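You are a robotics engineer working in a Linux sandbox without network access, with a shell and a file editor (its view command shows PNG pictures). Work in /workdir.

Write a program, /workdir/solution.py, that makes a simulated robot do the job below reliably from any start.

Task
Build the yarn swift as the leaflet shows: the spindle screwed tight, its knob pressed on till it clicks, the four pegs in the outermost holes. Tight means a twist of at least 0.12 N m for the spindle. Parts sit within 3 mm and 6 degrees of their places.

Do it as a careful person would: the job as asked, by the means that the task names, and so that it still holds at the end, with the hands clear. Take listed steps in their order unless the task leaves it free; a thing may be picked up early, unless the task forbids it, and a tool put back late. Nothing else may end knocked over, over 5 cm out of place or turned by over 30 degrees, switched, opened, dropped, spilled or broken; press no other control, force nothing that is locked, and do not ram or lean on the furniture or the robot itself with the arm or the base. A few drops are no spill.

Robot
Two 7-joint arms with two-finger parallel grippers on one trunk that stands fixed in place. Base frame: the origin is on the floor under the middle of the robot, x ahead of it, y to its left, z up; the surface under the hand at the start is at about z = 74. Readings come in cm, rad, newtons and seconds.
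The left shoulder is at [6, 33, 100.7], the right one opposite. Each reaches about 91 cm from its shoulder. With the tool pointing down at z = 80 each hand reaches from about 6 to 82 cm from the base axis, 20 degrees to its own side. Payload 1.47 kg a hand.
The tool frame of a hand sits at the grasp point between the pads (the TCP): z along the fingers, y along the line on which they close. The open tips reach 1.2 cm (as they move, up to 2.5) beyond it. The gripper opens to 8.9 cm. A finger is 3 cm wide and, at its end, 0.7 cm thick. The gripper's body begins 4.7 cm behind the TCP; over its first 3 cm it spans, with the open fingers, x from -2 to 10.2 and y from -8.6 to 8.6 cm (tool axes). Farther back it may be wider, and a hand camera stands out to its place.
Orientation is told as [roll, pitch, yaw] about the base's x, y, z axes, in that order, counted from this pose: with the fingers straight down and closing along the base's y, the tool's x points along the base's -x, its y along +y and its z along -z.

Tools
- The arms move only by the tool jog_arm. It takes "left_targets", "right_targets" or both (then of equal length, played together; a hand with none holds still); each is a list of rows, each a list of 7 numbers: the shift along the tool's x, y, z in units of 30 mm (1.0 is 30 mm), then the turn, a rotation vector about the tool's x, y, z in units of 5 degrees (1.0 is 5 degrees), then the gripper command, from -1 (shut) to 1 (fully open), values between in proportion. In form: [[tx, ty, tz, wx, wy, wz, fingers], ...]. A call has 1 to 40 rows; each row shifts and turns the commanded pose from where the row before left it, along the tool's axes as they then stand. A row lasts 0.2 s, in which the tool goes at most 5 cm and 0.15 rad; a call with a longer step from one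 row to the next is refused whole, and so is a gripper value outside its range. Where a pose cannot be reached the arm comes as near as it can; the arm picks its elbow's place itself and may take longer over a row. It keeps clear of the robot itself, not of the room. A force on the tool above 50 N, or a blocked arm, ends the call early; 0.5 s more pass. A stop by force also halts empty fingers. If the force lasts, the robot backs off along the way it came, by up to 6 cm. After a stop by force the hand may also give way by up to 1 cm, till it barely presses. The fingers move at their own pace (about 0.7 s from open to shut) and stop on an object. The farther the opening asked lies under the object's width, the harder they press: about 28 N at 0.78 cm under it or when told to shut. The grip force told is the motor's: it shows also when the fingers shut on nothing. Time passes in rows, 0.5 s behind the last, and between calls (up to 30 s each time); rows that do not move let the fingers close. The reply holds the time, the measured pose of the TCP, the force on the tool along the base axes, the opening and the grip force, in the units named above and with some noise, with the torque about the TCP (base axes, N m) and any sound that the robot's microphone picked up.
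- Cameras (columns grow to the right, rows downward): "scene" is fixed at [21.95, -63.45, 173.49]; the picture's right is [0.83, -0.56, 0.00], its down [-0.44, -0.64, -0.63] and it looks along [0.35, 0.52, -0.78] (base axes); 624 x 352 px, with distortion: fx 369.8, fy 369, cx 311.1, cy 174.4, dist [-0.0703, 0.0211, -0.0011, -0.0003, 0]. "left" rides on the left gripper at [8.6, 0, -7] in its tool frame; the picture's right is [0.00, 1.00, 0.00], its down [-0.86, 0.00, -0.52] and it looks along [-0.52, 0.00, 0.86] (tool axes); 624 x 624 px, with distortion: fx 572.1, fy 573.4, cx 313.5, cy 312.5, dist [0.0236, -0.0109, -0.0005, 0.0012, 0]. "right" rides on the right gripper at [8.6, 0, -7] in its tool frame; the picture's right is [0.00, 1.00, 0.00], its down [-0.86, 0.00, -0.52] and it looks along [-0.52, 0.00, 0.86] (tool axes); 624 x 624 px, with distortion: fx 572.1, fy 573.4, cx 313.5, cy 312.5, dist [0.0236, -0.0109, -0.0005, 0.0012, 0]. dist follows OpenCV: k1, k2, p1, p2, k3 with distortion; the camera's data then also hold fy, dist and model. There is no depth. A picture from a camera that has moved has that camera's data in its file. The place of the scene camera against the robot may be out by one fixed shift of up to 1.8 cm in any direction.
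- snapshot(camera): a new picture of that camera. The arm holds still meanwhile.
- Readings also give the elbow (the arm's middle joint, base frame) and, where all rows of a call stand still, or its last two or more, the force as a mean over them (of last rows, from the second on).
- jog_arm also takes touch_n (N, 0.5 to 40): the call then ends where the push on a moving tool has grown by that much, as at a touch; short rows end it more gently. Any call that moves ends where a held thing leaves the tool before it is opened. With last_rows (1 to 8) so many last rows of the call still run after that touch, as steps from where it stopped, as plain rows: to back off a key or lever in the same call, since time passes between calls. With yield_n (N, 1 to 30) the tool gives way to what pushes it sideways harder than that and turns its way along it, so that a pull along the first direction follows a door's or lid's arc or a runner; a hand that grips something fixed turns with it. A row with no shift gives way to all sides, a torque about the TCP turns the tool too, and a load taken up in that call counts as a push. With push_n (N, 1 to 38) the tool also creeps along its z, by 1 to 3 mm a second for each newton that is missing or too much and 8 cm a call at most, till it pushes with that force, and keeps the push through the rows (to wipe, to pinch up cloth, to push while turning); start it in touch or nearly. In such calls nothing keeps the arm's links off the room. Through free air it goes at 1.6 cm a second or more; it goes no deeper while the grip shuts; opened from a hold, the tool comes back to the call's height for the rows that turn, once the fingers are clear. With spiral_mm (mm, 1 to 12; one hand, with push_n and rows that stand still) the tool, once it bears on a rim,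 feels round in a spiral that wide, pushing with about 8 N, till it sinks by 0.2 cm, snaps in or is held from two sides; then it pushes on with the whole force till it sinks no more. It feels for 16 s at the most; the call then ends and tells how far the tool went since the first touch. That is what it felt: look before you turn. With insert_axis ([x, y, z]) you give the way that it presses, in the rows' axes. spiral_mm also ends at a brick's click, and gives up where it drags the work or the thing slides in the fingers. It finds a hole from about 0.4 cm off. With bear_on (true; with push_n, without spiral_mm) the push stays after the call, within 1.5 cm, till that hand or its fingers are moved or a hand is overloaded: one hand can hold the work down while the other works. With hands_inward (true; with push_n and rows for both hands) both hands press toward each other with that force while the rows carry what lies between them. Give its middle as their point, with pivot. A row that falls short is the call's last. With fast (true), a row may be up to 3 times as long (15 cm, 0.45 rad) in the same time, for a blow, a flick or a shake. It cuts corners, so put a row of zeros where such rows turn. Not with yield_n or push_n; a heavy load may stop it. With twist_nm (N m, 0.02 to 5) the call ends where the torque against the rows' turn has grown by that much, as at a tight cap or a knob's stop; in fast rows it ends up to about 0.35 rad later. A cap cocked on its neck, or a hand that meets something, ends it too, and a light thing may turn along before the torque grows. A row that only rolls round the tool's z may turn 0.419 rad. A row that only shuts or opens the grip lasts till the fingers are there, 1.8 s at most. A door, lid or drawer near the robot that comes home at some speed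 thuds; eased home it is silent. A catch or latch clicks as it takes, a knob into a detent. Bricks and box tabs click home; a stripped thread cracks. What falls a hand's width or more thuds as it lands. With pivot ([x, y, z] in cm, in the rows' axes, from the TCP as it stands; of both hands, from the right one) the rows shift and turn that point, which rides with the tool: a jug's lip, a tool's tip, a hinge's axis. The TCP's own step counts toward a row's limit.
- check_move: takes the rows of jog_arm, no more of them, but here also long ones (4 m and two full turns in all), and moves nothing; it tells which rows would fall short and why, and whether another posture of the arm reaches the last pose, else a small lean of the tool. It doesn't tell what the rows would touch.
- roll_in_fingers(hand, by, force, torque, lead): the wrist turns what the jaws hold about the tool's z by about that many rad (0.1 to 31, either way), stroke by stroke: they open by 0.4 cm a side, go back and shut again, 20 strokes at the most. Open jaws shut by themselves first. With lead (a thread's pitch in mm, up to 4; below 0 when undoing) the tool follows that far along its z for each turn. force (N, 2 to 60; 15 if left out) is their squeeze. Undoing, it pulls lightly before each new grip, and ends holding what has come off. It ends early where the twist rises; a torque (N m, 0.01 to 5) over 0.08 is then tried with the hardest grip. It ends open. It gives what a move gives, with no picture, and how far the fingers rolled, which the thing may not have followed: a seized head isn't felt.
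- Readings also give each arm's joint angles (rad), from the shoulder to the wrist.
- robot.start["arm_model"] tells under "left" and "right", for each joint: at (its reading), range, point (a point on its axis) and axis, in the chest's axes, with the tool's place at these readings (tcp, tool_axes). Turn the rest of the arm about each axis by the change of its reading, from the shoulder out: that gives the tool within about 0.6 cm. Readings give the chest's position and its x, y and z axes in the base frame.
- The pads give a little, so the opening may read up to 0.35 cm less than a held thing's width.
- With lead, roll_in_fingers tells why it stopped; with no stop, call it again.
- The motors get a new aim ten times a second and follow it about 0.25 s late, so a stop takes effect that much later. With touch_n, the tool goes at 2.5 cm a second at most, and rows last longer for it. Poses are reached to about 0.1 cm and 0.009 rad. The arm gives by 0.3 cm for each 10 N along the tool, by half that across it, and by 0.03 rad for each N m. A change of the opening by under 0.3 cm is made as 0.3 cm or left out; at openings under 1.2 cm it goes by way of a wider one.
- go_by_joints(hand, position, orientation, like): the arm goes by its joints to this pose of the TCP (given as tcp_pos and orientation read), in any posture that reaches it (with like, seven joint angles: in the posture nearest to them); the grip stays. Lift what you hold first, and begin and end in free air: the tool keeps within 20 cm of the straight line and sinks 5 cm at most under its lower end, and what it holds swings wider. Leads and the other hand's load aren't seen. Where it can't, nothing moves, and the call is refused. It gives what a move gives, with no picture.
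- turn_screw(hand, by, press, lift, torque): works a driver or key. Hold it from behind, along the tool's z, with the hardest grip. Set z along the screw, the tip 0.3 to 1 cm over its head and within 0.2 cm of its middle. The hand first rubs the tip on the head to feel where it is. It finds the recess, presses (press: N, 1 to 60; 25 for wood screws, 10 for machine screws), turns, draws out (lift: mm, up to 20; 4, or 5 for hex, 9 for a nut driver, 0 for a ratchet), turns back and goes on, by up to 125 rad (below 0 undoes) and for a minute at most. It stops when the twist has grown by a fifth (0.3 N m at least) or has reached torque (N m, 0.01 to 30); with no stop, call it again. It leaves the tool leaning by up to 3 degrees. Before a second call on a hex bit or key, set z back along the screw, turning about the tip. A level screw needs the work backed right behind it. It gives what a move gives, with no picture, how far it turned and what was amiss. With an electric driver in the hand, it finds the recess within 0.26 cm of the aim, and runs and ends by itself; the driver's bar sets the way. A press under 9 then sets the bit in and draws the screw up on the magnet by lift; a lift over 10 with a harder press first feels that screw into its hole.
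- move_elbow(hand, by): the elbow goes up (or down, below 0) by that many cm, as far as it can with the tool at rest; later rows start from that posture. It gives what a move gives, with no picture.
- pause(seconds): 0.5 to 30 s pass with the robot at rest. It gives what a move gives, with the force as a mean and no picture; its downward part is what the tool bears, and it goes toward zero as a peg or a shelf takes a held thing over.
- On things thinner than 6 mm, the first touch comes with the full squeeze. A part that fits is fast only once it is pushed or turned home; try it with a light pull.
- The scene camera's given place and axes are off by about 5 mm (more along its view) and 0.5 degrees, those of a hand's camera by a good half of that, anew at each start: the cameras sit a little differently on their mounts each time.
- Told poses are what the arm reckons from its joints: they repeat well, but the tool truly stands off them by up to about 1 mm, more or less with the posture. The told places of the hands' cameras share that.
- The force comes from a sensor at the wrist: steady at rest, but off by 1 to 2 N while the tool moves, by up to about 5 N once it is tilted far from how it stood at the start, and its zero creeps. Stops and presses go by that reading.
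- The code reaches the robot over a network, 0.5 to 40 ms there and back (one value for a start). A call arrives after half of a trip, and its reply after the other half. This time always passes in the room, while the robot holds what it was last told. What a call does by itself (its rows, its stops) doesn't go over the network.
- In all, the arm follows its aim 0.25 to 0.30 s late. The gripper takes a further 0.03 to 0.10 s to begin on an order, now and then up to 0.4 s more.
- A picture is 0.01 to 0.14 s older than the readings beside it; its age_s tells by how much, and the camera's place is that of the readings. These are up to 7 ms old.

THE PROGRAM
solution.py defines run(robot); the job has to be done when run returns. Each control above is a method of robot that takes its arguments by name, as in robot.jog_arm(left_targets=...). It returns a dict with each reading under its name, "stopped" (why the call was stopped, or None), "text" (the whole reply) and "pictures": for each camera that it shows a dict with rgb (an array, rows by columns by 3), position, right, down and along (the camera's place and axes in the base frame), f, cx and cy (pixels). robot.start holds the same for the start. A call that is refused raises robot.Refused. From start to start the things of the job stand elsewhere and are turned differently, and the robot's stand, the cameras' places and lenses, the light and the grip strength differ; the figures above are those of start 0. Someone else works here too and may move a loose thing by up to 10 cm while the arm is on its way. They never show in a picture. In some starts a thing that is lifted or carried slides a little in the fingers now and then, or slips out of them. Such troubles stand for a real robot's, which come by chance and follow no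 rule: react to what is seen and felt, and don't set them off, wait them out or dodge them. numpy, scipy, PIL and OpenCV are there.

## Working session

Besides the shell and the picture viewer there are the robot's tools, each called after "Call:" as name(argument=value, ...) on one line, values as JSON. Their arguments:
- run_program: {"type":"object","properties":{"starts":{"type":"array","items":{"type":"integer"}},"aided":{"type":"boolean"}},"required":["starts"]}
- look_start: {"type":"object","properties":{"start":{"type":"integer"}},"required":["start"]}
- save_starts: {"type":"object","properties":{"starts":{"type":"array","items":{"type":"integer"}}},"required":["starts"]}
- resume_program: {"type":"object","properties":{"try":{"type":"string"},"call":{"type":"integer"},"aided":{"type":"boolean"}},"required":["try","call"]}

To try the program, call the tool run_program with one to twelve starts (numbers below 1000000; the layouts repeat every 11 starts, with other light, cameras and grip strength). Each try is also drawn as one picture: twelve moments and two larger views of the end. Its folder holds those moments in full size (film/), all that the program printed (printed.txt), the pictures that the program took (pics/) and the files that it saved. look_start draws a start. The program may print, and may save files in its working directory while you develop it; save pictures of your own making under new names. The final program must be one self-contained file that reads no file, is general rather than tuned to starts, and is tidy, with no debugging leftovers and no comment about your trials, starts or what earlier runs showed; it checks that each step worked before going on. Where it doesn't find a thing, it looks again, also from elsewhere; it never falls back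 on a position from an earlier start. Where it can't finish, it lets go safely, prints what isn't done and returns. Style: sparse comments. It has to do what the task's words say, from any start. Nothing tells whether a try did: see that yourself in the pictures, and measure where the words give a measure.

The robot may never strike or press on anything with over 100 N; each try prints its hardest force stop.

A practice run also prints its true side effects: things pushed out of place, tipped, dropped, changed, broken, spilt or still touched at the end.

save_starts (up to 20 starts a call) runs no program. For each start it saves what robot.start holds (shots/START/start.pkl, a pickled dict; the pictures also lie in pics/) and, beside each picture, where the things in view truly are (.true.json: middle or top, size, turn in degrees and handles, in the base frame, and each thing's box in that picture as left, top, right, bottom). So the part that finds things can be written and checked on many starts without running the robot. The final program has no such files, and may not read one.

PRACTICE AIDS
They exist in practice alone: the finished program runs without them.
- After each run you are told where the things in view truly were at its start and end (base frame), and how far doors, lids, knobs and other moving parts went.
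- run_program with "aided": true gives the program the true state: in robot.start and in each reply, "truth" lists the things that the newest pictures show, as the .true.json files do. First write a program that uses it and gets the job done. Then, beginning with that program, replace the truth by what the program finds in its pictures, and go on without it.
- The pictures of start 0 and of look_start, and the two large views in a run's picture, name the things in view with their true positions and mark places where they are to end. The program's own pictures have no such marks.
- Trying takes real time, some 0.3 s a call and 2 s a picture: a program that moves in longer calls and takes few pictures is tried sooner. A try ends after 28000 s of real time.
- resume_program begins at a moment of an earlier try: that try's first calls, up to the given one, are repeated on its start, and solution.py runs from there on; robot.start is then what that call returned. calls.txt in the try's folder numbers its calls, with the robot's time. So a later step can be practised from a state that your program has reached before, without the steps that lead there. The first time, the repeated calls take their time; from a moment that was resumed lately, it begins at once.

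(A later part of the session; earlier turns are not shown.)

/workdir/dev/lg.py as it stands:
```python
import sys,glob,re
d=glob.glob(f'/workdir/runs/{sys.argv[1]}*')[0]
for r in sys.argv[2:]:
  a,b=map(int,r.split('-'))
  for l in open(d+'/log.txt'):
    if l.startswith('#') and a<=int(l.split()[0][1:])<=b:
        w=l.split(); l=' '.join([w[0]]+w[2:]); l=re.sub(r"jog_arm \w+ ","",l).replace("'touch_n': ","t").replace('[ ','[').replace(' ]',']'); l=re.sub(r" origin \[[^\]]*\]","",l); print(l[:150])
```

View /workdir/runs/028_start27/film.png

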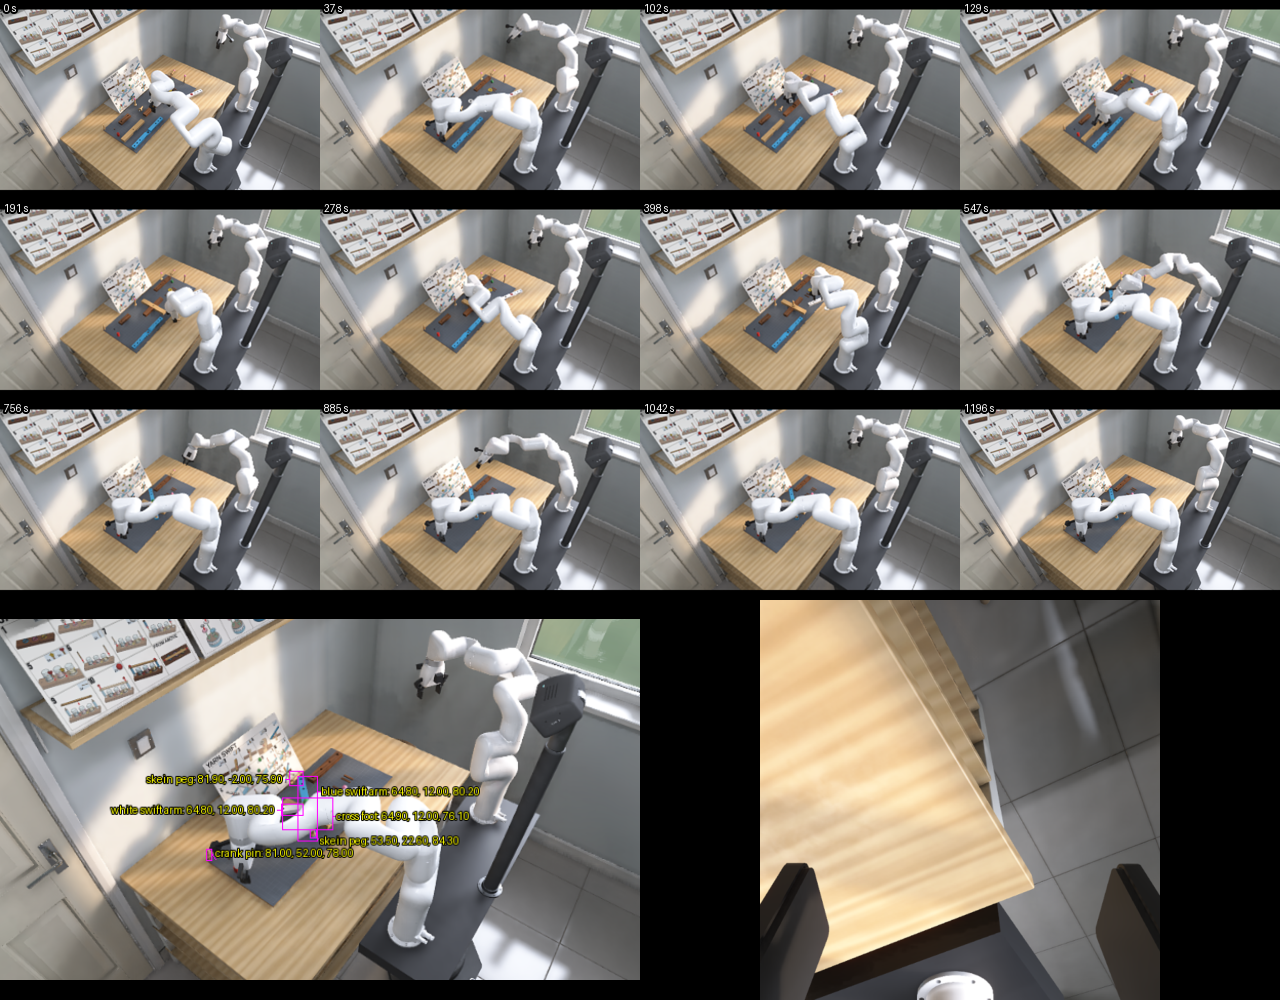

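```bash
cd /workdir && cat src/e_sight.py dev/rp.py
```

```text
# ---------------------------------------------------------------- pictures

def sample(image, uv):
    flat = np.asarray(uv, np.float32).reshape(-1, 2)
    grid = np.concatenate([flat, np.zeros((1024 - len(flat) % 1024, 2), np.float32)]).reshape(-1, 1024, 2)
    values = cv2.remap(image, grid, None, cv2.INTER_LINEAR, borderMode=cv2.BORDER_REPLICATE)
    return values.reshape(-1, *image.shape[2:])[:len(flat)].reshape(*uv.shape[:-1], *image.shape[2:])


def disc(radius):
    return cv2.getStructuringElement(cv2.MORPH_ELLIPSE, (2 * radius + 1,) * 2)


def likeness(colours, paint, shade=0.0):
    """How well white-balanced colours go with paints (by index), from 0 to 1; shade allows them to be darker."""
    red, green, blue = np.moveaxis(np.log(colours + 6), -1, 0)
    traits = np.stack([red - green, blue - green, np.maximum(np.maximum(red, green), blue) - np.log(106)], -1)
    low, high = np.moveaxis(np.float32(list(COLOURS.values()))[paint], -2, 0)
    off = np.maximum(np.maximum(low - np.float32([0, 0, shade]) - traits, traits - high), 0) / np.float32([0.06, 0.06, 0.15])
    return np.exp(-0.5 * np.sum(off ** 2, -1))


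class View:
    """A hand camera's picture, freed of distortion and colour cast."""

    def __init__(self, picture, width, mount, tint):
        axes = np.array([picture[key] for key in ("right", "down", "along")]).T
        self.tool = Pose(picture["position"], turn(turn_of(axes))) @ CAMERA.inv()
        self.focal = np.array([picture["f"], picture.get("fy", picture["f"])])
        self.centre = np.array([picture["cx"], picture["cy"]])
        self.size, self.width = np.array(picture["rgb"].shape[1::-1]), width
        lens = np.r_[np.c_[np.diag(self.focal), self.centre], [Z]]
        maps = cv2.initUndistortRectifyMap(lens, np.array(picture.get("dist", np.zeros(5))), None, lens,
                                           self.size.tolist(), cv2.CV_32FC1)
        image = cv2.remap(np.float32(picture["rgb"]), *maps, cv2.INTER_LINEAR, borderMode=cv2.BORDER_REPLICATE)
        self.image = cv2.GaussianBlur(image, (0, 0), 0.8) / np.float32(tint)
        self.pose, self.paints, self.shade = self.tool @ mount, {}, 0.0
        self.open = np.zeros(self.size[::-1], np.uint8)
        self.open[7:-7, 7:-7] = 1
        balls = hand_balls(round(self.width, 1))
        centres, radii = self.tool(balls[balls[:, 2] > -5, :3]), balls[balls[:, 2] > -5, 3]
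        for uv, radius in zip(self.pixels(centres), radii * self.focal[0] / self.pose.local(centres)[:, 2]):
            cv2.circle(self.open, np.round(uv).astype(int), int(1.1 * radius), 0, -1)
        self.open = cv2.morphologyEx(self.open, cv2.MORPH_OPEN, disc(12))

    def pixels(self, points):
        local = self.pose.local(points)
        return local[..., :2] / np.maximum(local[..., 2:], 0.5) * self.focal + self.centre

    def rays(self, uv):
        return np.c_[(uv - self.centre) / self.focal, np.ones(len(uv))] @ self.pose.R.T

    def on_level(self, uv, height):
        rays = self.rays(uv)
        return self.pose.p + rays * ((height - self.pose.p[2]) / np.minimum(rays[:, 2], -0.05))[:, None]

    def paint(self, index):
        if index not in self.paints:
            like = likeness(self.image[::2, ::2], index, self.shade)
            self.paints[index] = cv2.resize(np.uint8(255 * like), self.size.tolist())
        return self.paints[index]

    def shaded(self):
        """The same view, with allowance for the hand's shadow."""
        view = copy.copy(self)
        view.shade, view.paints = 1.0, {}
        return view

    def commands(self, points):
        """Whether points are near enough and seen steeply enough to be clear of glare."""
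        return (angle(self.pose.p - points, Z) < 62 * DEG) & (norm(self.pose.p - points) < 65)

    def cells(self, uv):
        """Index arrays (row, column) for pixel places."""
        return tuple(np.moveaxis(np.clip(uv + 0.5, 0, self.size - 1).astype(int), -1, 0)[::-1])

    def silhouettes(self, things):
        mask = np.zeros_like(self.open)
        for thing in things:
            uv = self.pixels(thing.pose(thing.shape.points))
            cv2.fillConvexPoly(mask, cv2.convexHull(np.round(uv).astype(np.int32)), 1)
        return mask

    def around(self, point, radius):
        """The same view with only the surroundings of a point left open."""
        view, window = copy.copy(self), np.zeros_like(self.open)
        centre = np.round(np.clip(self.pixels(point), -2000, 2000)).astype(int)
        view.open = self.open * cv2.circle(window, centre, int(radius * self.focal[0] / norm(point - self.pose.p)), 1, -1)
        return view

    def spread_edges(self):
        """For eight directions, how near a clear edge of that direction is (0 to 255)."""
        gx, gy = (cv2.Sobel(self.image, cv2.CV_32F, *order, scale=1 / 8) for order in ((1, 0), (0, 1)))
        a, b = np.sum(gx * gx - gy * gy, -1), np.sum(2 * gx * gy, -1)
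        strength, direction = np.clip((np.hypot(a, b) ** 0.5 - 4) / 6, 0, 1) * self.open, np.arctan2(b, a) / 2
        layers = [np.uint8(255 * strength * (np.abs(wrap(direction - i * np.pi / 8, np.pi)) < 0.33)) for i in range(8)]
        return np.array([cv2.blur(cv2.dilate(layer, disc(3)), (5, 5)) for layer in layers])

    def outline(self, thing, others=(), hand=True):
        """The thing's edge samples that show: index, silhouette flag, pixel place and outward normal."""
        shape, pose, eye = thing.shape, thing.pose, self.pose.p
        index, rim = shape.contour(pose.local(eye))
        points = pose(shape.points[index])
        uv = self.pixels(points)
        shown = self.open[self.cells(uv)] > 0 if hand else ((uv > 8) & (uv < self.size - 9)).all(1)
        shown &= (points[:, 2] > TABLE - 0.8) | (thing.kind != "board")
        shown[shown] = self.unhidden(points[shown], thing, others)
        index, rim, points, uv = index[shown], rim[shown], points[shown], uv[shown]
        normal = unit(self.pixels(points + 0.02 * shape.tangents[index] @ pose.R.T) - uv)[:, ::-1] * [1, -1]
        outward = self.pixels(points + 0.02 * (shape.one[index] + shape.other[index]) @ pose.R.T) - uv
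        return index, rim, uv, normal * np.where(np.sum(normal * outward, 1) < 0, -1, 1)[:, None]

    def faces(self, thing, others=()):
        """The index of the thing's skin samples that show."""
        points = thing.pose(thing.shape.skin)
        facing = np.sum(unit(self.pose.p - points) * (thing.shape.skin_normals @ thing.pose.R.T), 1) > 0.45
        index = np.flatnonzero(facing & (self.open[self.cells(self.pixels(points))] > 0))
        return index[self.unhidden(points[index], thing, others)]

    def unhidden(self, points, thing, others):
        shown, eye = np.ones(len(points), bool), self.pose.p
        for other in [] if others is None else [thing] + [other for other in others if other is not thing]:
            a, b = other.middle - eye, thing.middle - eye
            if shown.any() and angle(a, b) < 1.3 * (other.shape.radius / norm(a) + thing.shape.radius / norm(b)):
                shown[shown] = ~other.shape.hides(other.pose.local(points[shown]), other.pose.local(eye),
                                                  -0.04 if other is thing else 0.0)
        return shown

    def nearest_edges(self, uv, normal, reach, paint=None):
        """Along each normal, the offset of the likeliest edge within reach, and how clear that edge is."""
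        steps = np.arange(-reach - 3, reach + 4)
        places = uv[:, None] + normal[:, None] * steps[:, None]
        colours = sum(sample(self.image, places + side * normal[:, None, ::-1] * [1, -1]) for side in (-1.5, 0, 1.5)) / 3
        slope = norm(colours[:, 2:] - colours[:, :-2])[:, 1:-1] / 2
        before, here, after, offsets = slope[:, :-2], slope[:, 1:-1], slope[:, 2:], steps[3:-3]
        clear = np.where((here >= before) & (here > after), np.maximum(here - 2.5, 0) / (here + 5), 0)
        if paint is not None:
            own = likeness(colours, paint[:, None], self.shade)
            clear = clear * np.where(paint[:, None] < 0, 1, (0.2 + 0.8 * own[:, :-6]) * (1 - 0.4 * own[:, 6:]))
        best = np.arange(len(uv)), np.argmax(clear * np.exp(-(offsets / reach) ** 2), 1)
        bend = np.minimum(before[best] - 2 * here[best] + after[best], -1e-6)
        return offsets[best[1]] + np.clip(0.5 * (before[best] - after[best]) / bend, -0.5, 0.5), clear[best]


def align(pairs, slack, frame, reaches, others=(), hand=True):
    """Moves the things of (thing, view) pairs as one body onto the pictures' edges.

    slack: how far the body may be off along and about the axes of frame. Returns the motion.
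    """
    things, moved = list({id(thing): thing for thing, _ in pairs}.values()), Pose()
    for reach in reaches:
        matches = []
        for thing, view in pairs:
            index, rim, uv, normal = view.outline(thing, others, hand)
            if len(index) > 2:
                offset, clear = view.nearest_edges(uv, normal, reach, np.where(rim, thing.shape.paint[index], -1))
                matches.append((thing, view, index, uv + normal * offset[:, None], normal, clear * (0.4 + 0.6 * rim)))
        for _ in range(3):
            off = frame.inv() @ moved @ frame
            stiffness = np.diag(np.array(slack, float) ** -2)
            pull = -stiffness @ np.r_[off.p, turn_of(off.R)]
            for thing, view, index, goal, normal, weight in matches:
                points = thing.pose(thing.shape.points[index])
                miss, local = np.sum(normal * (goal - view.pixels(points)), 1), view.pose.local(points)
                slope = np.c_[normal, -np.sum(normal * local[:, :2], 1) / local[:, 2]] * view.focal[0] / local[:, 2:]
                slope = slope @ view.pose.R.T @ frame.R
                J = np.c_[slope, np.cross(frame.local(points) - off.p, slope)]
                weight = weight / (1 + (3 * miss / reach) ** 2) ** 2 / reach ** 2
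                stiffness, pull = stiffness + J.T @ (J * weight[:, None]), pull + J.T @ (weight * miss)
            step = np.linalg.solve(stiffness, pull)
            change = frame @ Pose(off.p + step[:3], turn(step[3:]) @ off.R) @ frame.inv() @ moved.inv()
            moved = change @ moved
            for thing in things:
                thing.pose = change @ thing.pose
    return moved


def fit(things, views, slack, reaches=(10, 6, 4, 3), others=(), frame=None):
    frame = frame or Pose(things[0].middle)
    return align(list(itertools.product(things, views)), slack, frame, reaches, others)


class FingerEdges:
    """The straight edges of both fingertips that the hand's camera sees, at one opening."""

    def __init__(self, width):
        y, z = width / 2 - 0.0015 * (width - 4), finger_reach(width)
        ends = np.array([[(-1.452, 0, -0.7), (-1.452, 0, -1.9)], [(-1.1, 0, -0.22), (1.0, 0, -0.22)],
                         [(1.521, 0.35, -0.256), (1.521, 0.585, -0.256)], [(1.601, 0.685, -0.6), (1.601, 0.685, -1.5)]])
        ends = np.concatenate([(ends + [0, y, z]) * [1, side, 1] for side in (-1, 1)])
        self.points = np.concatenate([np.linspace(*pair, 12) for pair in ends])
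        self.tangents = self.one = self.other = np.repeat(unit(ends[:, 1] - ends[:, 0]), 12, 0)
        self.paint, self.middle, self.radius = np.full(len(self.points), -1), np.zeros(3), 0.0

    def contour(self, eye):
        return np.arange(len(self.points)), np.ones(len(self.points), bool)


def camera_mount(views):
    """Where the camera sits on the hand, from pictures of the fingers at several openings."""
    pairs = [(Thing(None, CAMERA.inv(), shape=FingerEdges(view.width)), view) for view in views]
    shifts = np.array(list(itertools.product(np.arange(-0.7, 0.71, 0.05), repeat=2))) @ np.eye(3)[:2]
    shifts = np.concatenate([shifts + depth * Z for depth in np.arange(-1.2, 1.21, 0.15)])
    hits = 0
    for fingers, view in pairs:
        view.pose, view.open = Pose(), np.ones_like(view.open)
        index, _, _, normal = view.outline(fingers, hand=False)
        uv = view.pixels(fingers.pose(fingers.shape.points[index]) + shifts[:, None])
        hits = hits + view.spread_edges[(directions(normal), *view.cells(uv))].sum(1)
    for fingers, _ in pairs:
        fingers.pose = fingers.pose.moved(shifts[np.argmax(hits)])
    align(pairs, [1, 1, 1, 0.02, 0.02, 0.02], Pose(), (8, 5, 3, 3, 2), hand=False)
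    return pairs[0][0].pose.inv()


def directions(normal):
    return np.round(np.arctan2(normal[:, 1], normal[:, 0]) / (np.pi / 8)).astype(int) % 8
import json
exec(open('/workdir/dev/lib.py').read()); exec(open('/workdir/dev/model1.py').read()); exec(open('/workdir/dev/restore.py').read())
class FakeRobot:
    start={'chest position':[0,0,100.71],'chest axes':np.eye(3).tolist(),'arm_model':MODEL}
    for h in('left','right'): start.update({h+'_tcp_pos':[50,0,100],h+'_orientation':[0,0,0],h+'_width':8.9})
class Rp:
    def __init__(s,run):
        s.dir=glob.glob(f'/workdir/runs/{run:03d}_*')[0] if isinstance(run,int) else run; s.S=pickle.load(open(s.dir+'/states.pkl','rb'))
        F=sorted((int(os.path.basename(f).split('_')[0]),f[:-5]) for f in glob.glob(s.dir+'/pics/*.json') if 'scene' not in f and 'true' not in f)
        F=[f for k,f in F if k]; N=[int(l.split()[0]) for l in open(s.dir+'/calls.txt') if 'snapshot' in l]
        s.pics=dict(zip(N[::-1],F[::-1])); len(N)!=len(F) and print('pics',len(N),len(F))
    def state(s,n): return [x for x in s.S if x['n']<=n][-1]
    def cell(s,n): return restore(Builder(FakeRobot),s.state(n))
    def view(s,n,shift=False):
        f=s.pics[n]; d=json.load(open(f+'.json')); d['rgb']=cv2.imread(f+'.png')[...,::-1]
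        st=[x for x in s.S if x['n']>=n][0]; a=st['arms'][f.endswith('right')]
        v=View(d,a['width'],Pose(*a['mount']),a['tint']); v.hand=int(f.endswith('right'))
        if shift: v.pose=v.pose.moved(a['offset'])
        return v
def drawm(v,things,s=1,box=None):
    w=copy.copy(v); w.image=v.image*np.where(v.open[...,None]>0,1,np.float32([.75,.75,1]))+np.where(v.open[...,None]>0,0,np.float32([0,0,25]))
    return draw(w,things,s,box)
```

```bash
cd /workdir && cat src/d_arm.py; python3 dev/lg.py 028_start31 326-470 | grep -v truth | cut -c1-170 | grep -v "plan\|BRING\|taken\|aim shift" | head -90
```

```text
# ---------------------------------------------------------------- arms

class Chain:
    """The kinematics of one arm, for many postures at once."""

    def __init__(self, model, chest):
        self.at = np.array(model["at"])
        self.low, self.high = np.array(model["range"]).T + [[0.12], [-0.12]]
        self.low[3] = 0.72
        self.points, self.axes = chest(model["point"]), unit(np.array(model["axis"])) @ chest.R.T
        self.tool = chest @ Pose(model["tcp"], turn(turn_of(np.array(model["tool_axes"]).T)))
        self.cross = np.array([np.cross(np.eye(3), axis) for axis in self.axes])
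        self.shoulder = self.points[1]

    def forward(self, q):
        R, shift, points, axes = np.tile(np.eye(3), (len(q), 1, 1)), 0, [], []
        for change, point, axis, cross in zip((q - self.at).T[..., None, None], self.points, self.axes, self.cross):
            points.append(R @ point + shift)
            axes.append(R @ axis)
            R = R @ (np.eye(3) + np.sin(change) * cross + (1 - np.cos(change)) * (cross @ cross))
            shift = points[-1] - R @ point
        return R @ self.tool.p + shift, R @ self.tool.R, np.stack(points, 1), np.stack(axes, 1)

    def rough(self, p, R):
        """The wrist's place from the shoulder and the last joint's angle, roughly, with the elbow up."""
        z = R[..., 2]
        back = p - 24.7 * z - self.shoulder
        outward = unit(back * [1, 1, 0]) + 0.2 * Z
        outward = unit(outward - z * np.sum(outward * z, -1, keepdims=True))
        return back - 7.6 * outward, np.arctan2(-np.sum(outward * R[..., 1], -1), np.sum(outward * R[..., 0], -1))

    def solve(self, p, R, seed=None):
        """Elbow-up joint angles for tool poses, and by how much they miss (cm)."""
        wrist, roll = self.rough(p, R)
        q = np.tile([0, 0.6, 0, 1.4, 0, 1.0, 0] if seed is None else seed, (len(p), 1))
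        if seed is None:
            q[:, 0], q[:, 6] = np.arctan2(wrist[:, 1], wrist[:, 0]) * np.sign(self.axes[0, 2]), roll * self.roll_sign
        ease = np.array([1, 1, 0.3, 1, 1, 1, 1])
        for _ in range(24):
            q = np.clip(q, self.low, self.high)
            at, frame, points, axes = self.forward(q)
            error = np.hstack([(p - at) / 30, np.cross(frame, R, axis=1).sum(2) / 2])
            J = np.concatenate([np.cross(axes, at[:, None] - points) / 30, axes], 2) * ease[:, None]
            step = ease * (J @ np.linalg.solve(J.transpose(0, 2, 1) @ J + 0.002 * np.eye(6), error[..., None]))[..., 0]
            q = q + step / np.maximum(1, np.abs(step).max(1, keepdims=True) / 0.4)
        return np.clip(q, self.low, self.high), 30 * norm(error) + 30 * (np.sum(frame * R, (1, 2)) < 2)

    @property
    def roll_sign(self):
        return np.sign(self.axes[6] @ self.tool.axis)

    def link_balls(self, q):
        """The centres of balls of LINK_RADIUS that cover the wrist and the forearm."""
        points = self.forward(q)[2]
        return np.stack([points[:, 5] + share * (points[:, 3] - points[:, 5]) for share in (0, 0.25, 0.5, 1)], 1)


class Arm:
    def __init__(self, cell, name):
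        self.cell, self.name, self.side = cell, name, 1 if name == "left" else -1
        start = cell.reading
        chest = Pose(start["chest position"], turn(turn_of(np.array(start["chest axes"]).T)))
        self.chain = Chain(start["arm_model"][name], chest)
        self.opening, self.mount, self.tint = OPEN, CAMERA, np.ones(3)
        self.held = self.hold = None
        self.span, self.offset, self.balked = 0.0, np.zeros(3), []

    def read(self, key):
        return np.array(self.cell.reading[f"{self.name}_{key}"], float)

    @property
    def pose(self):
        """The tool's pose, corrected by the offset that the last close pictures showed."""
        axes = Rotation.from_euler("xyz", self.read("orientation")).as_matrix() @ TOOL_DOWN
        return Pose(self.read("tcp_pos") + self.offset, axes)

    @property
    def width(self):
        return round(float(np.clip(self.read("width"), 0, OPEN)), 1)

    def call(self, control, **arguments):
        try:
            self.cell.reading = getattr(self.cell.robot, control)(**arguments)
        except self.cell.robot.Refused as refusal:
            raise Trouble(f"the robot refused {control}: {refusal}") from None
        self.cell.heard += self.cell.reading["text"].partition("heard:")[2]
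        if self.held:
            self.held.pose = self.pose @ self.hold
        return self.cell.reading["stopped"]

    def rows(self, path, still=0):
        grip = float(np.clip(2 * self.opening / OPEN - 1, -1, 1))
        steps = [a.inv() @ b for a, b in zip([self.pose] + path, path)] + [Pose()] * still
        return [[*map(float, step.p / 3), *map(float, turn_of(step.R) / (5 * DEG)), grip] for step in steps]

    def follow(self, path, still=0, **options):
        """Runs through the poses; returns why it stopped early, if it did."""
        rows = self.rows(path, still)
        for i in range(0, len(rows), 40):
            stopped = self.call("jog_arm", **{f"{self.name}_targets": rows[i:i + 40]}, **options)
            if self.held and self.width < 0.55 * self.span:
                thing, self.held = self.held, None
                self.cell.lose(thing)
                raise Trouble(f"the {thing.kind} left the fingers")
            if stopped:
                return stopped
            aim = path[min(i + 39, len(path) - 1)] if path else self.pose
            if "push_n" not in options and self.pose.gap(aim) @ np.array([1, 10]) > 1.6:
                return f"the {self.name} arm fell short of its way"
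        return None

    def run(self, path, still=0):
        stopped = self.follow(path, still)
        if stopped:
            raise Trouble(stopped)

    def feel(self, goal, force=4.0, step=0.4):
        """Goes straight to the goal; returns whether a touch ended the way."""
        return bool(self.follow(line(self.pose, goal, step, 0.04), touch_n=force))

    def settle(self, goal, within=0.04):
        for _ in range(4):
            if self.pose.gap(goal) @ np.array([1, 3]) < within + 0.015:
                break
            self.run(line(self.pose, goal, 1.5), still=2)

    def fingers(self, opening):
        self.opening = opening
        return self.follow([], still=2)

    def balls(self, width=None):
        balls = hand_balls(self.width if width is None else width)
        if self.held:
            own = self.held.shape.balls
            balls = np.concatenate([balls, np.c_[self.hold(own[:, :3]), own[:, 3]]])
        return balls

    def room(self, path, things, width=None, cap=2.0):
        balls = self.balls(width)
        return clearance(placed(balls, *stack(path)), balls[:, 3], things, cap)

    def reaches(self, p, R, things=()):
        q, miss = self.chain.solve(p, R)
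        for pose in self.balked:
            miss[(norm(p - pose.p) < 5) & (np.sum(R * pose.R, (1, 2)) > 2.9)] = np.inf
        return (miss < 0.1) & (clearance(self.chain.link_balls(q), LINK_RADIUS, things) > 0)

    def corner(self, pose, height, things, width):
        """How far to back out of a pose before going straight up: that place, and the room on this way."""
        wanted, ways = min(self.room([pose], things, width)[0] - 0.15, 1.5), []
        for back in 0, 2.5, 5, 10:
            corner = pose.back(back)
            path = line(pose, corner) + line(corner, corner.moved(Z * max(height - corner.p[2], 0)))
            ways.append((corner, min(self.room(path, things, width).min(), wanted)))
            if ways[-1][1] >= wanted:
                break
        return max(ways, key=lambda way: way[1])

    def way(self, goal, things, width):
        """A free way to the goal, or None: up as far as needed, across by the joints, and down."""
        start, chain = self.pose, self.chain
        wanted = np.minimum(self.room([start, goal], things, width) - 0.15, 1.5)
        direct = line(start, goal, 1.0)
        if start.gap(goal) @ np.array([1, 30]) < 20 and self.reaches(*stack(direct)).all():
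            if self.room(direct, things, width).min() > wanted.min():
                return line(start, goal, 2.5)
        now, balls = self.read("joint angles"), self.balls(width)
        lowest = min(start.p[2], goal.p[2]) + 1
        if norm((goal.p - start.p)[:2]) > 15:
            lowest = max(lowest, ABOVE_PEGS + max(np.max(balls[:, 3] - balls[:, :3] @ pose.R[2]) for pose in (start, goal)))
        (out, room_out), (into, room_into) = (self.corner(pose, lowest, things, width) for pose in (start, goal))
        for height in np.arange(lowest, 119, 2.5) if room_into >= min(wanted[1], 0.2) else ():
            up, down = (pose.moved(Z * max(height - pose.p[2], 0)) for pose in (out, into))
            a = chain.solve(*stack([up]), seed=now)[0][0]
            b = chain.solve(*stack([down]), seed=chain.solve(*stack([goal]))[0][0])[0][0]
            q = a + np.linspace(0, 1, int(np.abs(b - a).max() / 0.02) + 2)[:, None] * (b - a)
            across = [Pose(p, R) for p, R in zip(*chain.forward(q)[:2])]
            legs = (line(out, across[0]), room_out - 0.15), (across, 1.5), (line(across[-1], into), room_into - 0.15)
            if (all(self.room(leg, things, width).min() > room for leg, room in legs)
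                    and clearance(chain.link_balls(q), LINK_RADIUS, things).min() > 0):
                corners = [start, out, across[0]], [across[-1], into, goal]
                rise, fall = ([pose for a, b in zip(three, three[1:]) if sum(a.gap(b)) > 0 for pose in line(a, b, 2.0)]
                              for three in corners)
                return rise + thin(across, 2.5 if self.held else 3.5) + fall
        return None

    def travel(self, goal, opening=None):
        """Goes to a pose in free air and comes to rest there."""
        self.cell.make_way_for(self)
        self.glide(goal, opening)

    def glide(self, goal, opening=None):
        things = [thing for thing in self.cell.things if thing is not self.held]
        if opening is not None and not self.held:
            if self.room([self.pose], things, round(opening, 1))[0] > 0.5:
                self.opening = opening
        width = self.width if self.held else round(max(self.opening, self.width), 1)
        path = self.way(goal, things, width)
        stopped = self.follow(path, still=3) if path else f"there is no free way for the {self.name} hand"
        if stopped:
            self.balked.append(goal)
            self.feel(self.pose.moved(Z * max(102 - self.pose.p[2], 0)), 10, 2.0)
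            if self.pose.p[2] > 97 and not self.held:
                self.jump(self.rest)
            raise Trouble(stopped)
        if opening is not None and abs(opening - self.opening) > 0.05 and not self.held:
            self.fingers(opening)
        elbow = self.chain.forward(self.chain.solve(*stack([goal]))[0])[2][0, 3]
        if norm(self.read("elbow") - elbow) > 8 and self.read("elbow")[2] < elbow[2] - 1:
            self.call("move_elbow", hand=self.name, by=float(elbow[2] - self.read("elbow")[2]))
            self.run(line(self.pose, goal), still=3)

    def jump(self, goal):
        """Goes by the joints into the elbow-up posture at a pose high above the table."""
        self.call("go_by_joints", hand=self.name, position=goal.p.tolist(),
                  orientation=Rotation.from_matrix(goal.R @ TOOL_DOWN).as_euler("xyz").tolist(),
                  like=self.chain.solve(*stack([goal]))[0][0].tolist())

    @property
    def rest(self):
        return Pose([50, 58 * self.side, 103], tool_axes(np.pi + 0.5 * self.side))

    def picture(self):
        return self.cell.robot.snapshot(camera=self.name)["pictures"][self.name], float(self.read("width"))

    def view(self, picture=None):
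        return View(*(picture or self.picture()), self.mount, self.tint)

    def trust(self, view):
        self.offset = view.pose.p - view.tool(self.mount.p)


def tool_axes(yaw, lean=0.0):
    return turn(Z * yaw) @ turn(Y * lean) @ TOOL_DOWN


def thin(path, step):
    """As few of the poses as make rows of the given pace."""
    kept = [path[0]]
    for pose, following in zip(path[1:], path[2:]):
        distance, twist = kept[-1].gap(following)
        if distance > step or twist > 0.04 * step:
            kept.append(pose)
    return kept[1:] + path[-1:]
#326 inspect right 1 offset [-0.09 0.02 0.02] peg q0.87 at [54.09 -14.1 84.33] |err [-0.11 -0.1 0.03] tilt 0.7/0
#330 inspect right 2 offset [-0. 0.02 0.05] peg q0.80 at [70.64 -40.62 79.72] |err [-0.06 -0.02 0.02] tilt 0.4/0
#337 hold peg mid [0. -0.05 0.02] rot [0.8 -0.2 0.] q0.80 |err [-0.03 -0.09 0.02] tilt 1.0/1
#339 hold peg mid [-0.01 0. 0.01] rot [-0. -0.1 0.] q0.82 |err [-0.07 -0.17 0.01] tilt 0.5/1
#339 inspect right 2 offset [-0.12 0.01 0.] foot |err [-0.14 -0.07 0.01] tilt 0.1/0 dyaw 0.0
#339 insert lean1u yaw-135 told seat [54.03 7.83 89.51]
#342 11 {t3} p [54.01 7.77 90.27] F [-0.2 0.4 0.4] T [0.04, 0.07, 0.0] w 1.83
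#343 5 {t3} p [54.08 7.85 90.16] F [0.2 0.1 0.2] T [0.01, 0.04, -0.01] w 1.83
#344 5 {t3} p [53.98 7.85 89.88] F [0.4 0. 0.3] T [0.01, 0.08, -0.01] w 1.83
#345 4 {t3} p [54.07 7.85 89.87] F [0. 0.5 0.5] T [0.02, 0.11, -0.01] w 1.83
#345 inserted off [0.04 0.02 0.36]
#349 inspect right 1 offset [-0.15 0.06 0.01] peg q0.82 at [53.94 7.84 84.31] |err [-0.16 -0.06 0.01] tilt 0.8/0
#353 inspect right 2 offset [-0.01 0.02 0.] peg q0.86 at [79.17 -37.89 79.71] |err [-0.03 0.01 0.01] tilt 0.5/0
#361 hold peg mid [0.01 -0.06 0.01] rot [0.9 0.1 0.3] q0.74 |err [-0.12 -0.1 0.04] tilt 0.9/1
#363 hold peg mid [0. -0. 0.01] rot [0. -0.1 0.] q0.78 |err [-0.09 -0.12 0.04] tilt 0.9/1
#363 inspect right 2 offset [-0.05 0.06 0.07] foot |err [-0.17 -0.04 0.01] tilt 0.1/0 dyaw -0.2
#363 insert lean15u yaw-165 told seat [75.61 -14.09 89.32]
#367 11 {t3} p [75.66 -14.01 90.02] F [1.4 -1.2 1.3] T [0.18, 0.28, 0.06] w 1.89
#368 4 {t3} p [75.6 -14.12 89.89] F [1.4 -1.1 1.1] T [0.17, 0.26, 0.05] w 1.89
#369 4 {t3} p [75.64 -14.04 89.76] F [1.3 -1.2 1.1] T [0.18, 0.25, 0.05] w 1.89
#370 5 {t3} p [75.6 -14.11 89.63] F [1.1 -0.8 1.1] T [0.13, 0.24, 0.04] w 1.89
#370 inserted off [-0.01 -0.02 0.31]
#374 inspect right 1 offset [-0.05 0.08 0.09] peg q0.84 at [75.93 -13.99 84.4] |err [-0.17 0.01 0.1] tilt 0.6/0
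#379 inspect left 2 offset [-0.06 -0. -0.06] crank pin q0.80 at [77.21 35.42 78.02] |err [-0.09 0.02 0.02] tilt 0.5/0
#386 hold crank pin mid [0.01 -0. 0.] rot [0. 0.1 0.] q0.52 |err [-0.11 0.05 0.08] tilt 0.3/0
#388 hold crank pin mid [0. -0. 0.] rot [-0. 0.2 0.] q0.48 |err [-0.05 0.02 -0.03] tilt 0.4/0
#388 inspect left 2 offset [-0.03 -0.04 0.02] foot |err [-0.13 -0.04 0.01] tilt 0.1/0 dyaw 0.1
#388 insert lean15u yaw150 told seat [60.42 -7.04 85.39]
#393 11 {t3} p [60.47 -7.04 86.13] F [-0.2 0.4 0.6] T [-0.05, -0.01, 0.01] w 0.81
#394 5 {t3} p [60.48 -7.03 85.97] F [-0.2 0.6 0.5] T [-0.09, -0.01, 0.01] w 0.81
#395 4 {t3} p [60.4 -7.05 85.84] F [0.1 0.7 0.2] T [-0.06, -0.03, 0.02] w 0.81
#396 5 {t3} p [60.42 -7.09 85.65] F [-0.3 0.4 0.4] T [-0.05, -0.07, 0.02] w 0.81
#396 inserted off [-0. -0.05 0.26]
#400 inspect left 1 offset [0. -0.04 0.] crank pin q0.82 at [60.63 -7.27 82.71] |err [-0.07 -0.07 0.11] tilt 0.5/0
#404 inspect left 2 offset [-0.03 -0.03 -0.01] crank grip q0.87 at [68.61 27.01 76.68] |err [-0.09 0.01 -0.02] tilt 0.2/0
#410 hold crank grip mid [0.02 0. 0.01] rot [0.1 0.2 0.] q0.65 |err [-0.08 0.08 -0.1] tilt 0.4/0
#412 hold crank grip mid [0. 0. -0.] rot [0. 0. -0.] q0.62 |err [-0.13 0.05 0.02] tilt 0.4/0
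#412 inspect left 2 offset [-0.01 -0.02 0.] foot |err [-0.14 -0.03 0.01] tilt 0.1/0 dyaw 0.1
#412 insert lean15u yaw150 told seat [60.37 -7.08 84.89]
#417 28 {t3} p [60.32 -7.08 85.66] F [-0.5 0.5 0.6] T [-0.08, -0.06, 0.02] w 2.04
#418 5 {t3} p [60.34 -7.07 85.46] F [-0.2 0.6 0.4] T [-0.08, -0.02, 0.01] w 2.04
#419 4 {t3} p [60.34 -7.1 85.38] F [-0.2 0.6 0.5] T [-0.09, -0.02, 0.01] w 2.04
#420 5 {t3} p [60.42 -7.06 85.22] F [-0.3 0.5 0.4] T [-0.08, -0.03, 0.01] w 2.04
#420 inserted off [0.05 0.02 0.33]
#424 inspect left 1 offset [0.04 -0.01 0.02] crank grip q0.70 at [60.7 -7.2 83.52] |err [-0.1 0. -0.18] tilt 0.8/0
#424 TRUE UP
#429 LOSE peg [53.96 -13.99 84.38]
#429 trued True foot [64.98 -3.1 74.91] -91.0 facing -89.9 rotor -45.3 ['peg']
#435 FOUND peg [50.77 -18.85 75.99] tilt 92 q0.77
#439 inspect right 2 offset [0. 0.06 -0.01] peg q0.75 at [50.79 -18.86 76.01] |err [-0.11 -0.06 0.01] tilt 91.8/93
#446 TEXT t axes: [[1.0, 0.0, 0.0], [0.0, 1.0, 0.0], [0.0, 0.0, 1.0]] heard: thud
#447 hold peg mid [0.02 -0. 0.02] rot [-0.1 0.1 0.1] q0.57 |err [0.01 -0.11 0.22] tilt 0.3/1
#449 hold peg mid [-0. -0. 0.01] rot [-0. 0. 0.] q0.52 |err [-0.04 -0.11 0.17] tilt 0.6/1
#449 inspect right 2 offset [-0.04 -0.02 -0.06] foot |err [-0.13 0.02 0.01] tilt 0.1/0 dyaw -0.9
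#449 insert lean60d yaw120 told seat [54.66 -15.24 84.62]
#454 11 {t3} p [54.65 -15.21 85.35] F [-2.8 -2. -3.2] T [0.52, -0.04, -0.42] w 1.29
#455 4 {t3} p [54.61 -15.21 85.25] F [-2.7 -1.8 -3.3] T [0.51, -0.02, -0.39] w 1.29
#456 5 {t3} p [54.71 -15.25 85.03] F [-2.7 -2. -3.2] T [0.52, -0.02, -0.43] w 1.29
#457 4 {t3} p [54.62 -15.21 84.94] F [-2.6 -1.8 -3.2] T [0.51, -0.02, -0.4] w 1.29
#457 inserted off [-0.04 0.03 0.32]
#461 inspect right 1 offset [0. -0.06 -0.04] peg q0.81 at [53.31 -13.1 84.37] |err [-0.29 0.3 0.07] tilt 0.5/0
#461 TRUE UP
#465 LOSE peg [76.64 7.18 84.33]
#465 LOSE crank grip [60.51 -7.05 83.48]
#465 trued True foot [64.99 -3.07 74.91] -91.1 facing -89.9 rotor -48.2 ['peg', 'crank grip']
```

```bash
cd /workdir && python3 dev/lg.py 028_start31 282-500 | grep "truth\|BRING\|TEXT\|LOSE\|inserted\|plan" | cut -c1-150; sed -n '420,462p' runs/028_start31/calls.txt | cut -c1-100 | awk '{printf "%s; ", $0}'; ls runs/028_start31/ runs/028_start31/film | head -30
```

```text
#282 BRING peg [74.91 24.51 80.19] 1
#282 plan peg 0.5 left w2.0 c0.0 lean14u yaw-180 -> white arm goal
#287 plan peg -1.0 left w2.0 c0.0 lean15u yaw-180 -> white arm goal
#292 truth skein peg [77.1, 16.0, 90.6] tilt 0
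#294 truth skein peg [75.9, 8.0, 86.8] tilt 0
#299 inserted off [0.05 0. 0.3]
#303 truth skein peg [76.1, 7.9, 84.3] tilt 0
#303 BRING peg [61.94 -34.1 79.7] 1
#303 plan peg 0.0 right w2.0 c0.0 lean0d yaw180 -> white arm goal
#308 plan peg -1.5 right w2.0 c0.0 lean1d yaw-180 -> white arm goal
#314 truth skein peg [56.1, -21.8, 90.9] tilt 1
#316 truth skein peg [54.1, -14.0, 86.8] tilt 1
#322 inserted off [-0.01 -0. 0.23]
#326 truth skein peg [54.2, -14.0, 84.3] tilt 0
#326 BRING peg [70.65 -40.61 79.7] 1
#326 plan peg 0.0 right w2.0 c0.0 lean0d yaw-180 -> blue arm goal
#330 plan peg -1.4 right w2.0 c0.0 lean0d yaw180 -> blue arm goal
#337 truth skein peg [59.6, 2.2, 90.9] tilt 1
#339 truth skein peg [53.9, 7.9, 86.7] tilt 1
#345 inserted off [0.04 0.02 0.36]
#349 truth skein peg [50.9, -18.8, 76.0] tilt 93
#349 truth skein peg [54.1, 7.9, 84.3] tilt 0
#349 BRING peg [79.16 -37.9 79.71] 1
#349 plan peg 0.3 right w2.0 c0.0 lean15u yaw180 -> blue arm goal
#353 plan peg -1.1 right w2.0 c0.0 lean14u yaw-180 -> blue arm goal
#361 truth skein peg [77.2, -21.8, 90.7] tilt 1
#363 truth skein peg [76.0, -13.8, 86.8] tilt 1
#370 inserted off [-0.01 -0.02 0.31]
#374 truth skein peg [76.1, -14.0, 84.3] tilt 0
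#374 BRING crank pin [77.22 35.43 77.99] 1
#374 plan crank pin 0.2 left w0.8 c0.0 lean15u yaw-180 -> white arm goal
#379 plan crank pin -1.3 left w0.8 c0.0 lean15u yaw-180 -> white arm goal
#386 truth crank pin [64.0, 0.1, 89.2] tilt 0
#388 truth crank pin [60.7, -7.3, 85.3] tilt 0
#396 inserted off [-0. -0.05 0.26]
#400 truth crank pin [60.7, -7.2, 82.6] tilt 0
#400 BRING crank grip [68.62 27.01 76.69] 1
#400 plan crank grip 0.2 left w2.1 c0.0 lean15u yaw180 -> crank pin goal
#404 plan crank grip -1.3 left w2.1 c0.0 lean15u yaw-180 -> crank pin goal
#410 truth crank grip [64.3, -0.2, 90.6] tilt 0
#412 truth crank grip [60.9, -7.4, 88.6] tilt 0
#420 inserted off [0.05 0.02 0.33]
#424 truth crank grip [60.8, -7.2, 83.7] tilt 0
#429 LOSE peg [53.96 -13.99 84.38]
#429 BRING peg [53.96 -13.99 84.38] 1
#435 plan peg 3.8 right w1.3 c0.8 lean32u yaw-120 -> white arm goal
#439 plan peg 2.3 right w1.3 c0.8 lean32u yaw-120 -> white arm goal
#446 TEXT t axes: [[1.0, 0.0, 0.0], [0.0, 1.0, 0.0], [0.0, 0.0, 1.0]] heard: thud
#447 truth skein peg [33.4, -20.4, 75.1] tilt 93
#447 truth skein peg [49.9, -23.1, 91.7] tilt 1
#447 truth skein peg [54.9, 8.7, 84.3] tilt 0
#447 truth crank pin [63.9, -8.8, 79.8] tilt 131
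#447 truth crank grip [64.7, -9.1, 79.1] tilt 128
#457 inserted off [-0.04 0.03 0.32]
#465 LOSE peg [76.64 7.18 84.33]
#465 LOSE crank grip [60.51 -7.05 83.48]
#465 BRING peg [76.64 7.18 84.33] 1
#473 LOSE crank pin [60.52 -7.06 82.68]
420 809.6 s jog_arm; 421 811.1 s jog_arm; 422 812.7 s jog_arm; 423 814.0 s jog_arm; 424 814.0 s snapshot; 425 820.7 s jog_arm; 426 825.8 s jog_arm; 427 825.8 s snapshot; 428 828.2 s jog_arm; 429 828.2 s snapshot; 430 832.3 s jog_arm; 431 832.3 s snapshot; 432 835.6 s jog_arm; 433 835.6 s snapshot; 434 839.0 s jog_arm; 435 839.0 s snapshot; 436 845.5 s jog_arm; 437 845.5 s snapshot; 438 847.6 s jog_arm; 439 847.6 s snapshot; 440 849.1 s jog_arm; 441 850.3 s jog_arm; 442 853.2 s jog_arm; 443 853.9 s jog_arm; 444 855.1 s jog_arm; 445 856.6 s jog_arm; 446 865.0 s jog_arm; 447 865.0 s snapshot; 448 867.5 s jog_arm; 449 867.5 s snapshot; 450 869.1 s jog_arm; 451 870.3 s jog_arm; 452 871.4 s jog_arm; 453 872.5 s jog_arm; 454 875.3 s jog_arm; 455 876.6 s jog_arm; 456 878.1 s jog_arm; 457 879.5 s jog_arm; 458 880.6 s jog_arm; 459 882.1 s jog_arm; 460 883.5 s jog_arm; 461 883.5 s snapshot; 462 888.5 s jog_arm; runs/028_start31/:
calls.txt
film
film.png
log.txt
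pics
printed.txt
q.txt
solution.py
states.pkl
text.txt

runs/028_start31/film:
00_0s.png
01_100s.png
02_217s.png
03_429s.png
04_845s.png
05_1153s.png
06_1425s.png
07_1947s.png
08_2669s.png
09_3285s.png
10_3837s.png
11_4453s.png
```

```bash
cd /workdir && python3 dev/lg.py 028_start29 260-570 | grep "truth\|BRING\|TEXT\|LOSE\|inserted\|NOT" | cut -c1-150; ls runs/028_start29/pics | tail -5; cat runs/028_start29/pics/$(ls runs/028_start29/pics | grep true | tail -1) | head -c 600
```

```text
#260 truth spindle knob [65.1, 11.9, 83.3] tilt 0
#266 TEXT 0.0, 0.0004], [0.0, 1.0, 0.0001], [-0.0004, -0.0001, 1.0]] heard: snap
#268 BRING peg [73.64 -2.15 79.71] 1
#279 truth skein peg [72.4, 15.3, 90.3] tilt 1
#281 truth skein peg [76.2, 22.6, 86.9] tilt 0
#289 inserted off [-0.06 -0.04 0.37]
#293 truth skein peg [76.5, 22.5, 84.3] tilt 0
#293 BRING peg [60.91 -19.04 79.7] 1
#307 truth skein peg [57.8, -5.7, 90.7] tilt 1
#309 truth skein peg [53.9, 1.3, 86.8] tilt 1
#326 inserted off [-0.22 0.11 0.27]
#330 truth skein peg [53.8, 1.4, 84.3] tilt 0
#330 BRING peg [71.43 -16.26 79.7] 1
#341 truth skein peg [78.3, -7.1, 90.4] tilt 0
#343 truth skein peg [75.9, 0.8, 86.8] tilt 0
#350 inserted off [-0.02 0.02 0.28]
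#354 truth skein peg [75.8, 0.7, 84.3] tilt 0
#354 BRING peg [81.44 -18.04 79.69] 1
#364 truth skein peg [58.7, 16.2, 90.3] tilt 0
#366 truth skein peg [54.3, 23.1, 86.8] tilt 0
#374 inserted off [0.02 -0.05 0.26]
#378 truth skein peg [47.3, 21.1, 75.6] tilt 100
#378 LOSE peg [54.44 23.13 84.61]
#397 truth skein peg [51.4, 14.1, 90.9] tilt 1
#420 TEXT t axes: [[1.0, 0.0, 0.0], [0.0, 1.0, 0.0], [0.0, 0.0, 1.0]] heard: thud
#422 NOT IN off [0.12 -0.19 1.72]
#424 truth skein peg [96.5, -12.9, 75.1] tilt 93
#463 NOT IN off [0.19 -0.09 1.81]
#484 inserted off [-0.16 0.08 0.29]
#488 truth skein peg [54.6, 23.6, 84.3] tilt 0
#488 BRING crank pin [67.41 36.02 78.] 1
#500 truth crank pin [65.0, 14.8, 89.1] tilt 1
#502 truth crank pin [61.0, 7.8, 85.1] tilt 1
#510 inserted off [0.02 0.04 0.31]
#514 truth crank pin [60.9, 8.1, 82.6] tilt 0
#514 BRING crank grip [72.14 37.32 76.69] 1
#525 truth crank grip [65.0, 14.8, 90.7] tilt 0
#527 truth crank grip [60.9, 7.8, 88.6] tilt 1
#533 inserted off [0.02 0.04 0.3]
#537 truth crank grip [61.0, 8.0, 83.7] tilt 0
#541 LOSE peg [75.96 1.04 84.38]
#541 BRING peg [75.96 1.04 84.38] 1
#568 LOSE peg [82.89 7.75 75.42]
994_left.png
996_left.json
996_left.png
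998_left.json
998_left.pngcat: runs/028_start29/pics/: Is a directory
```

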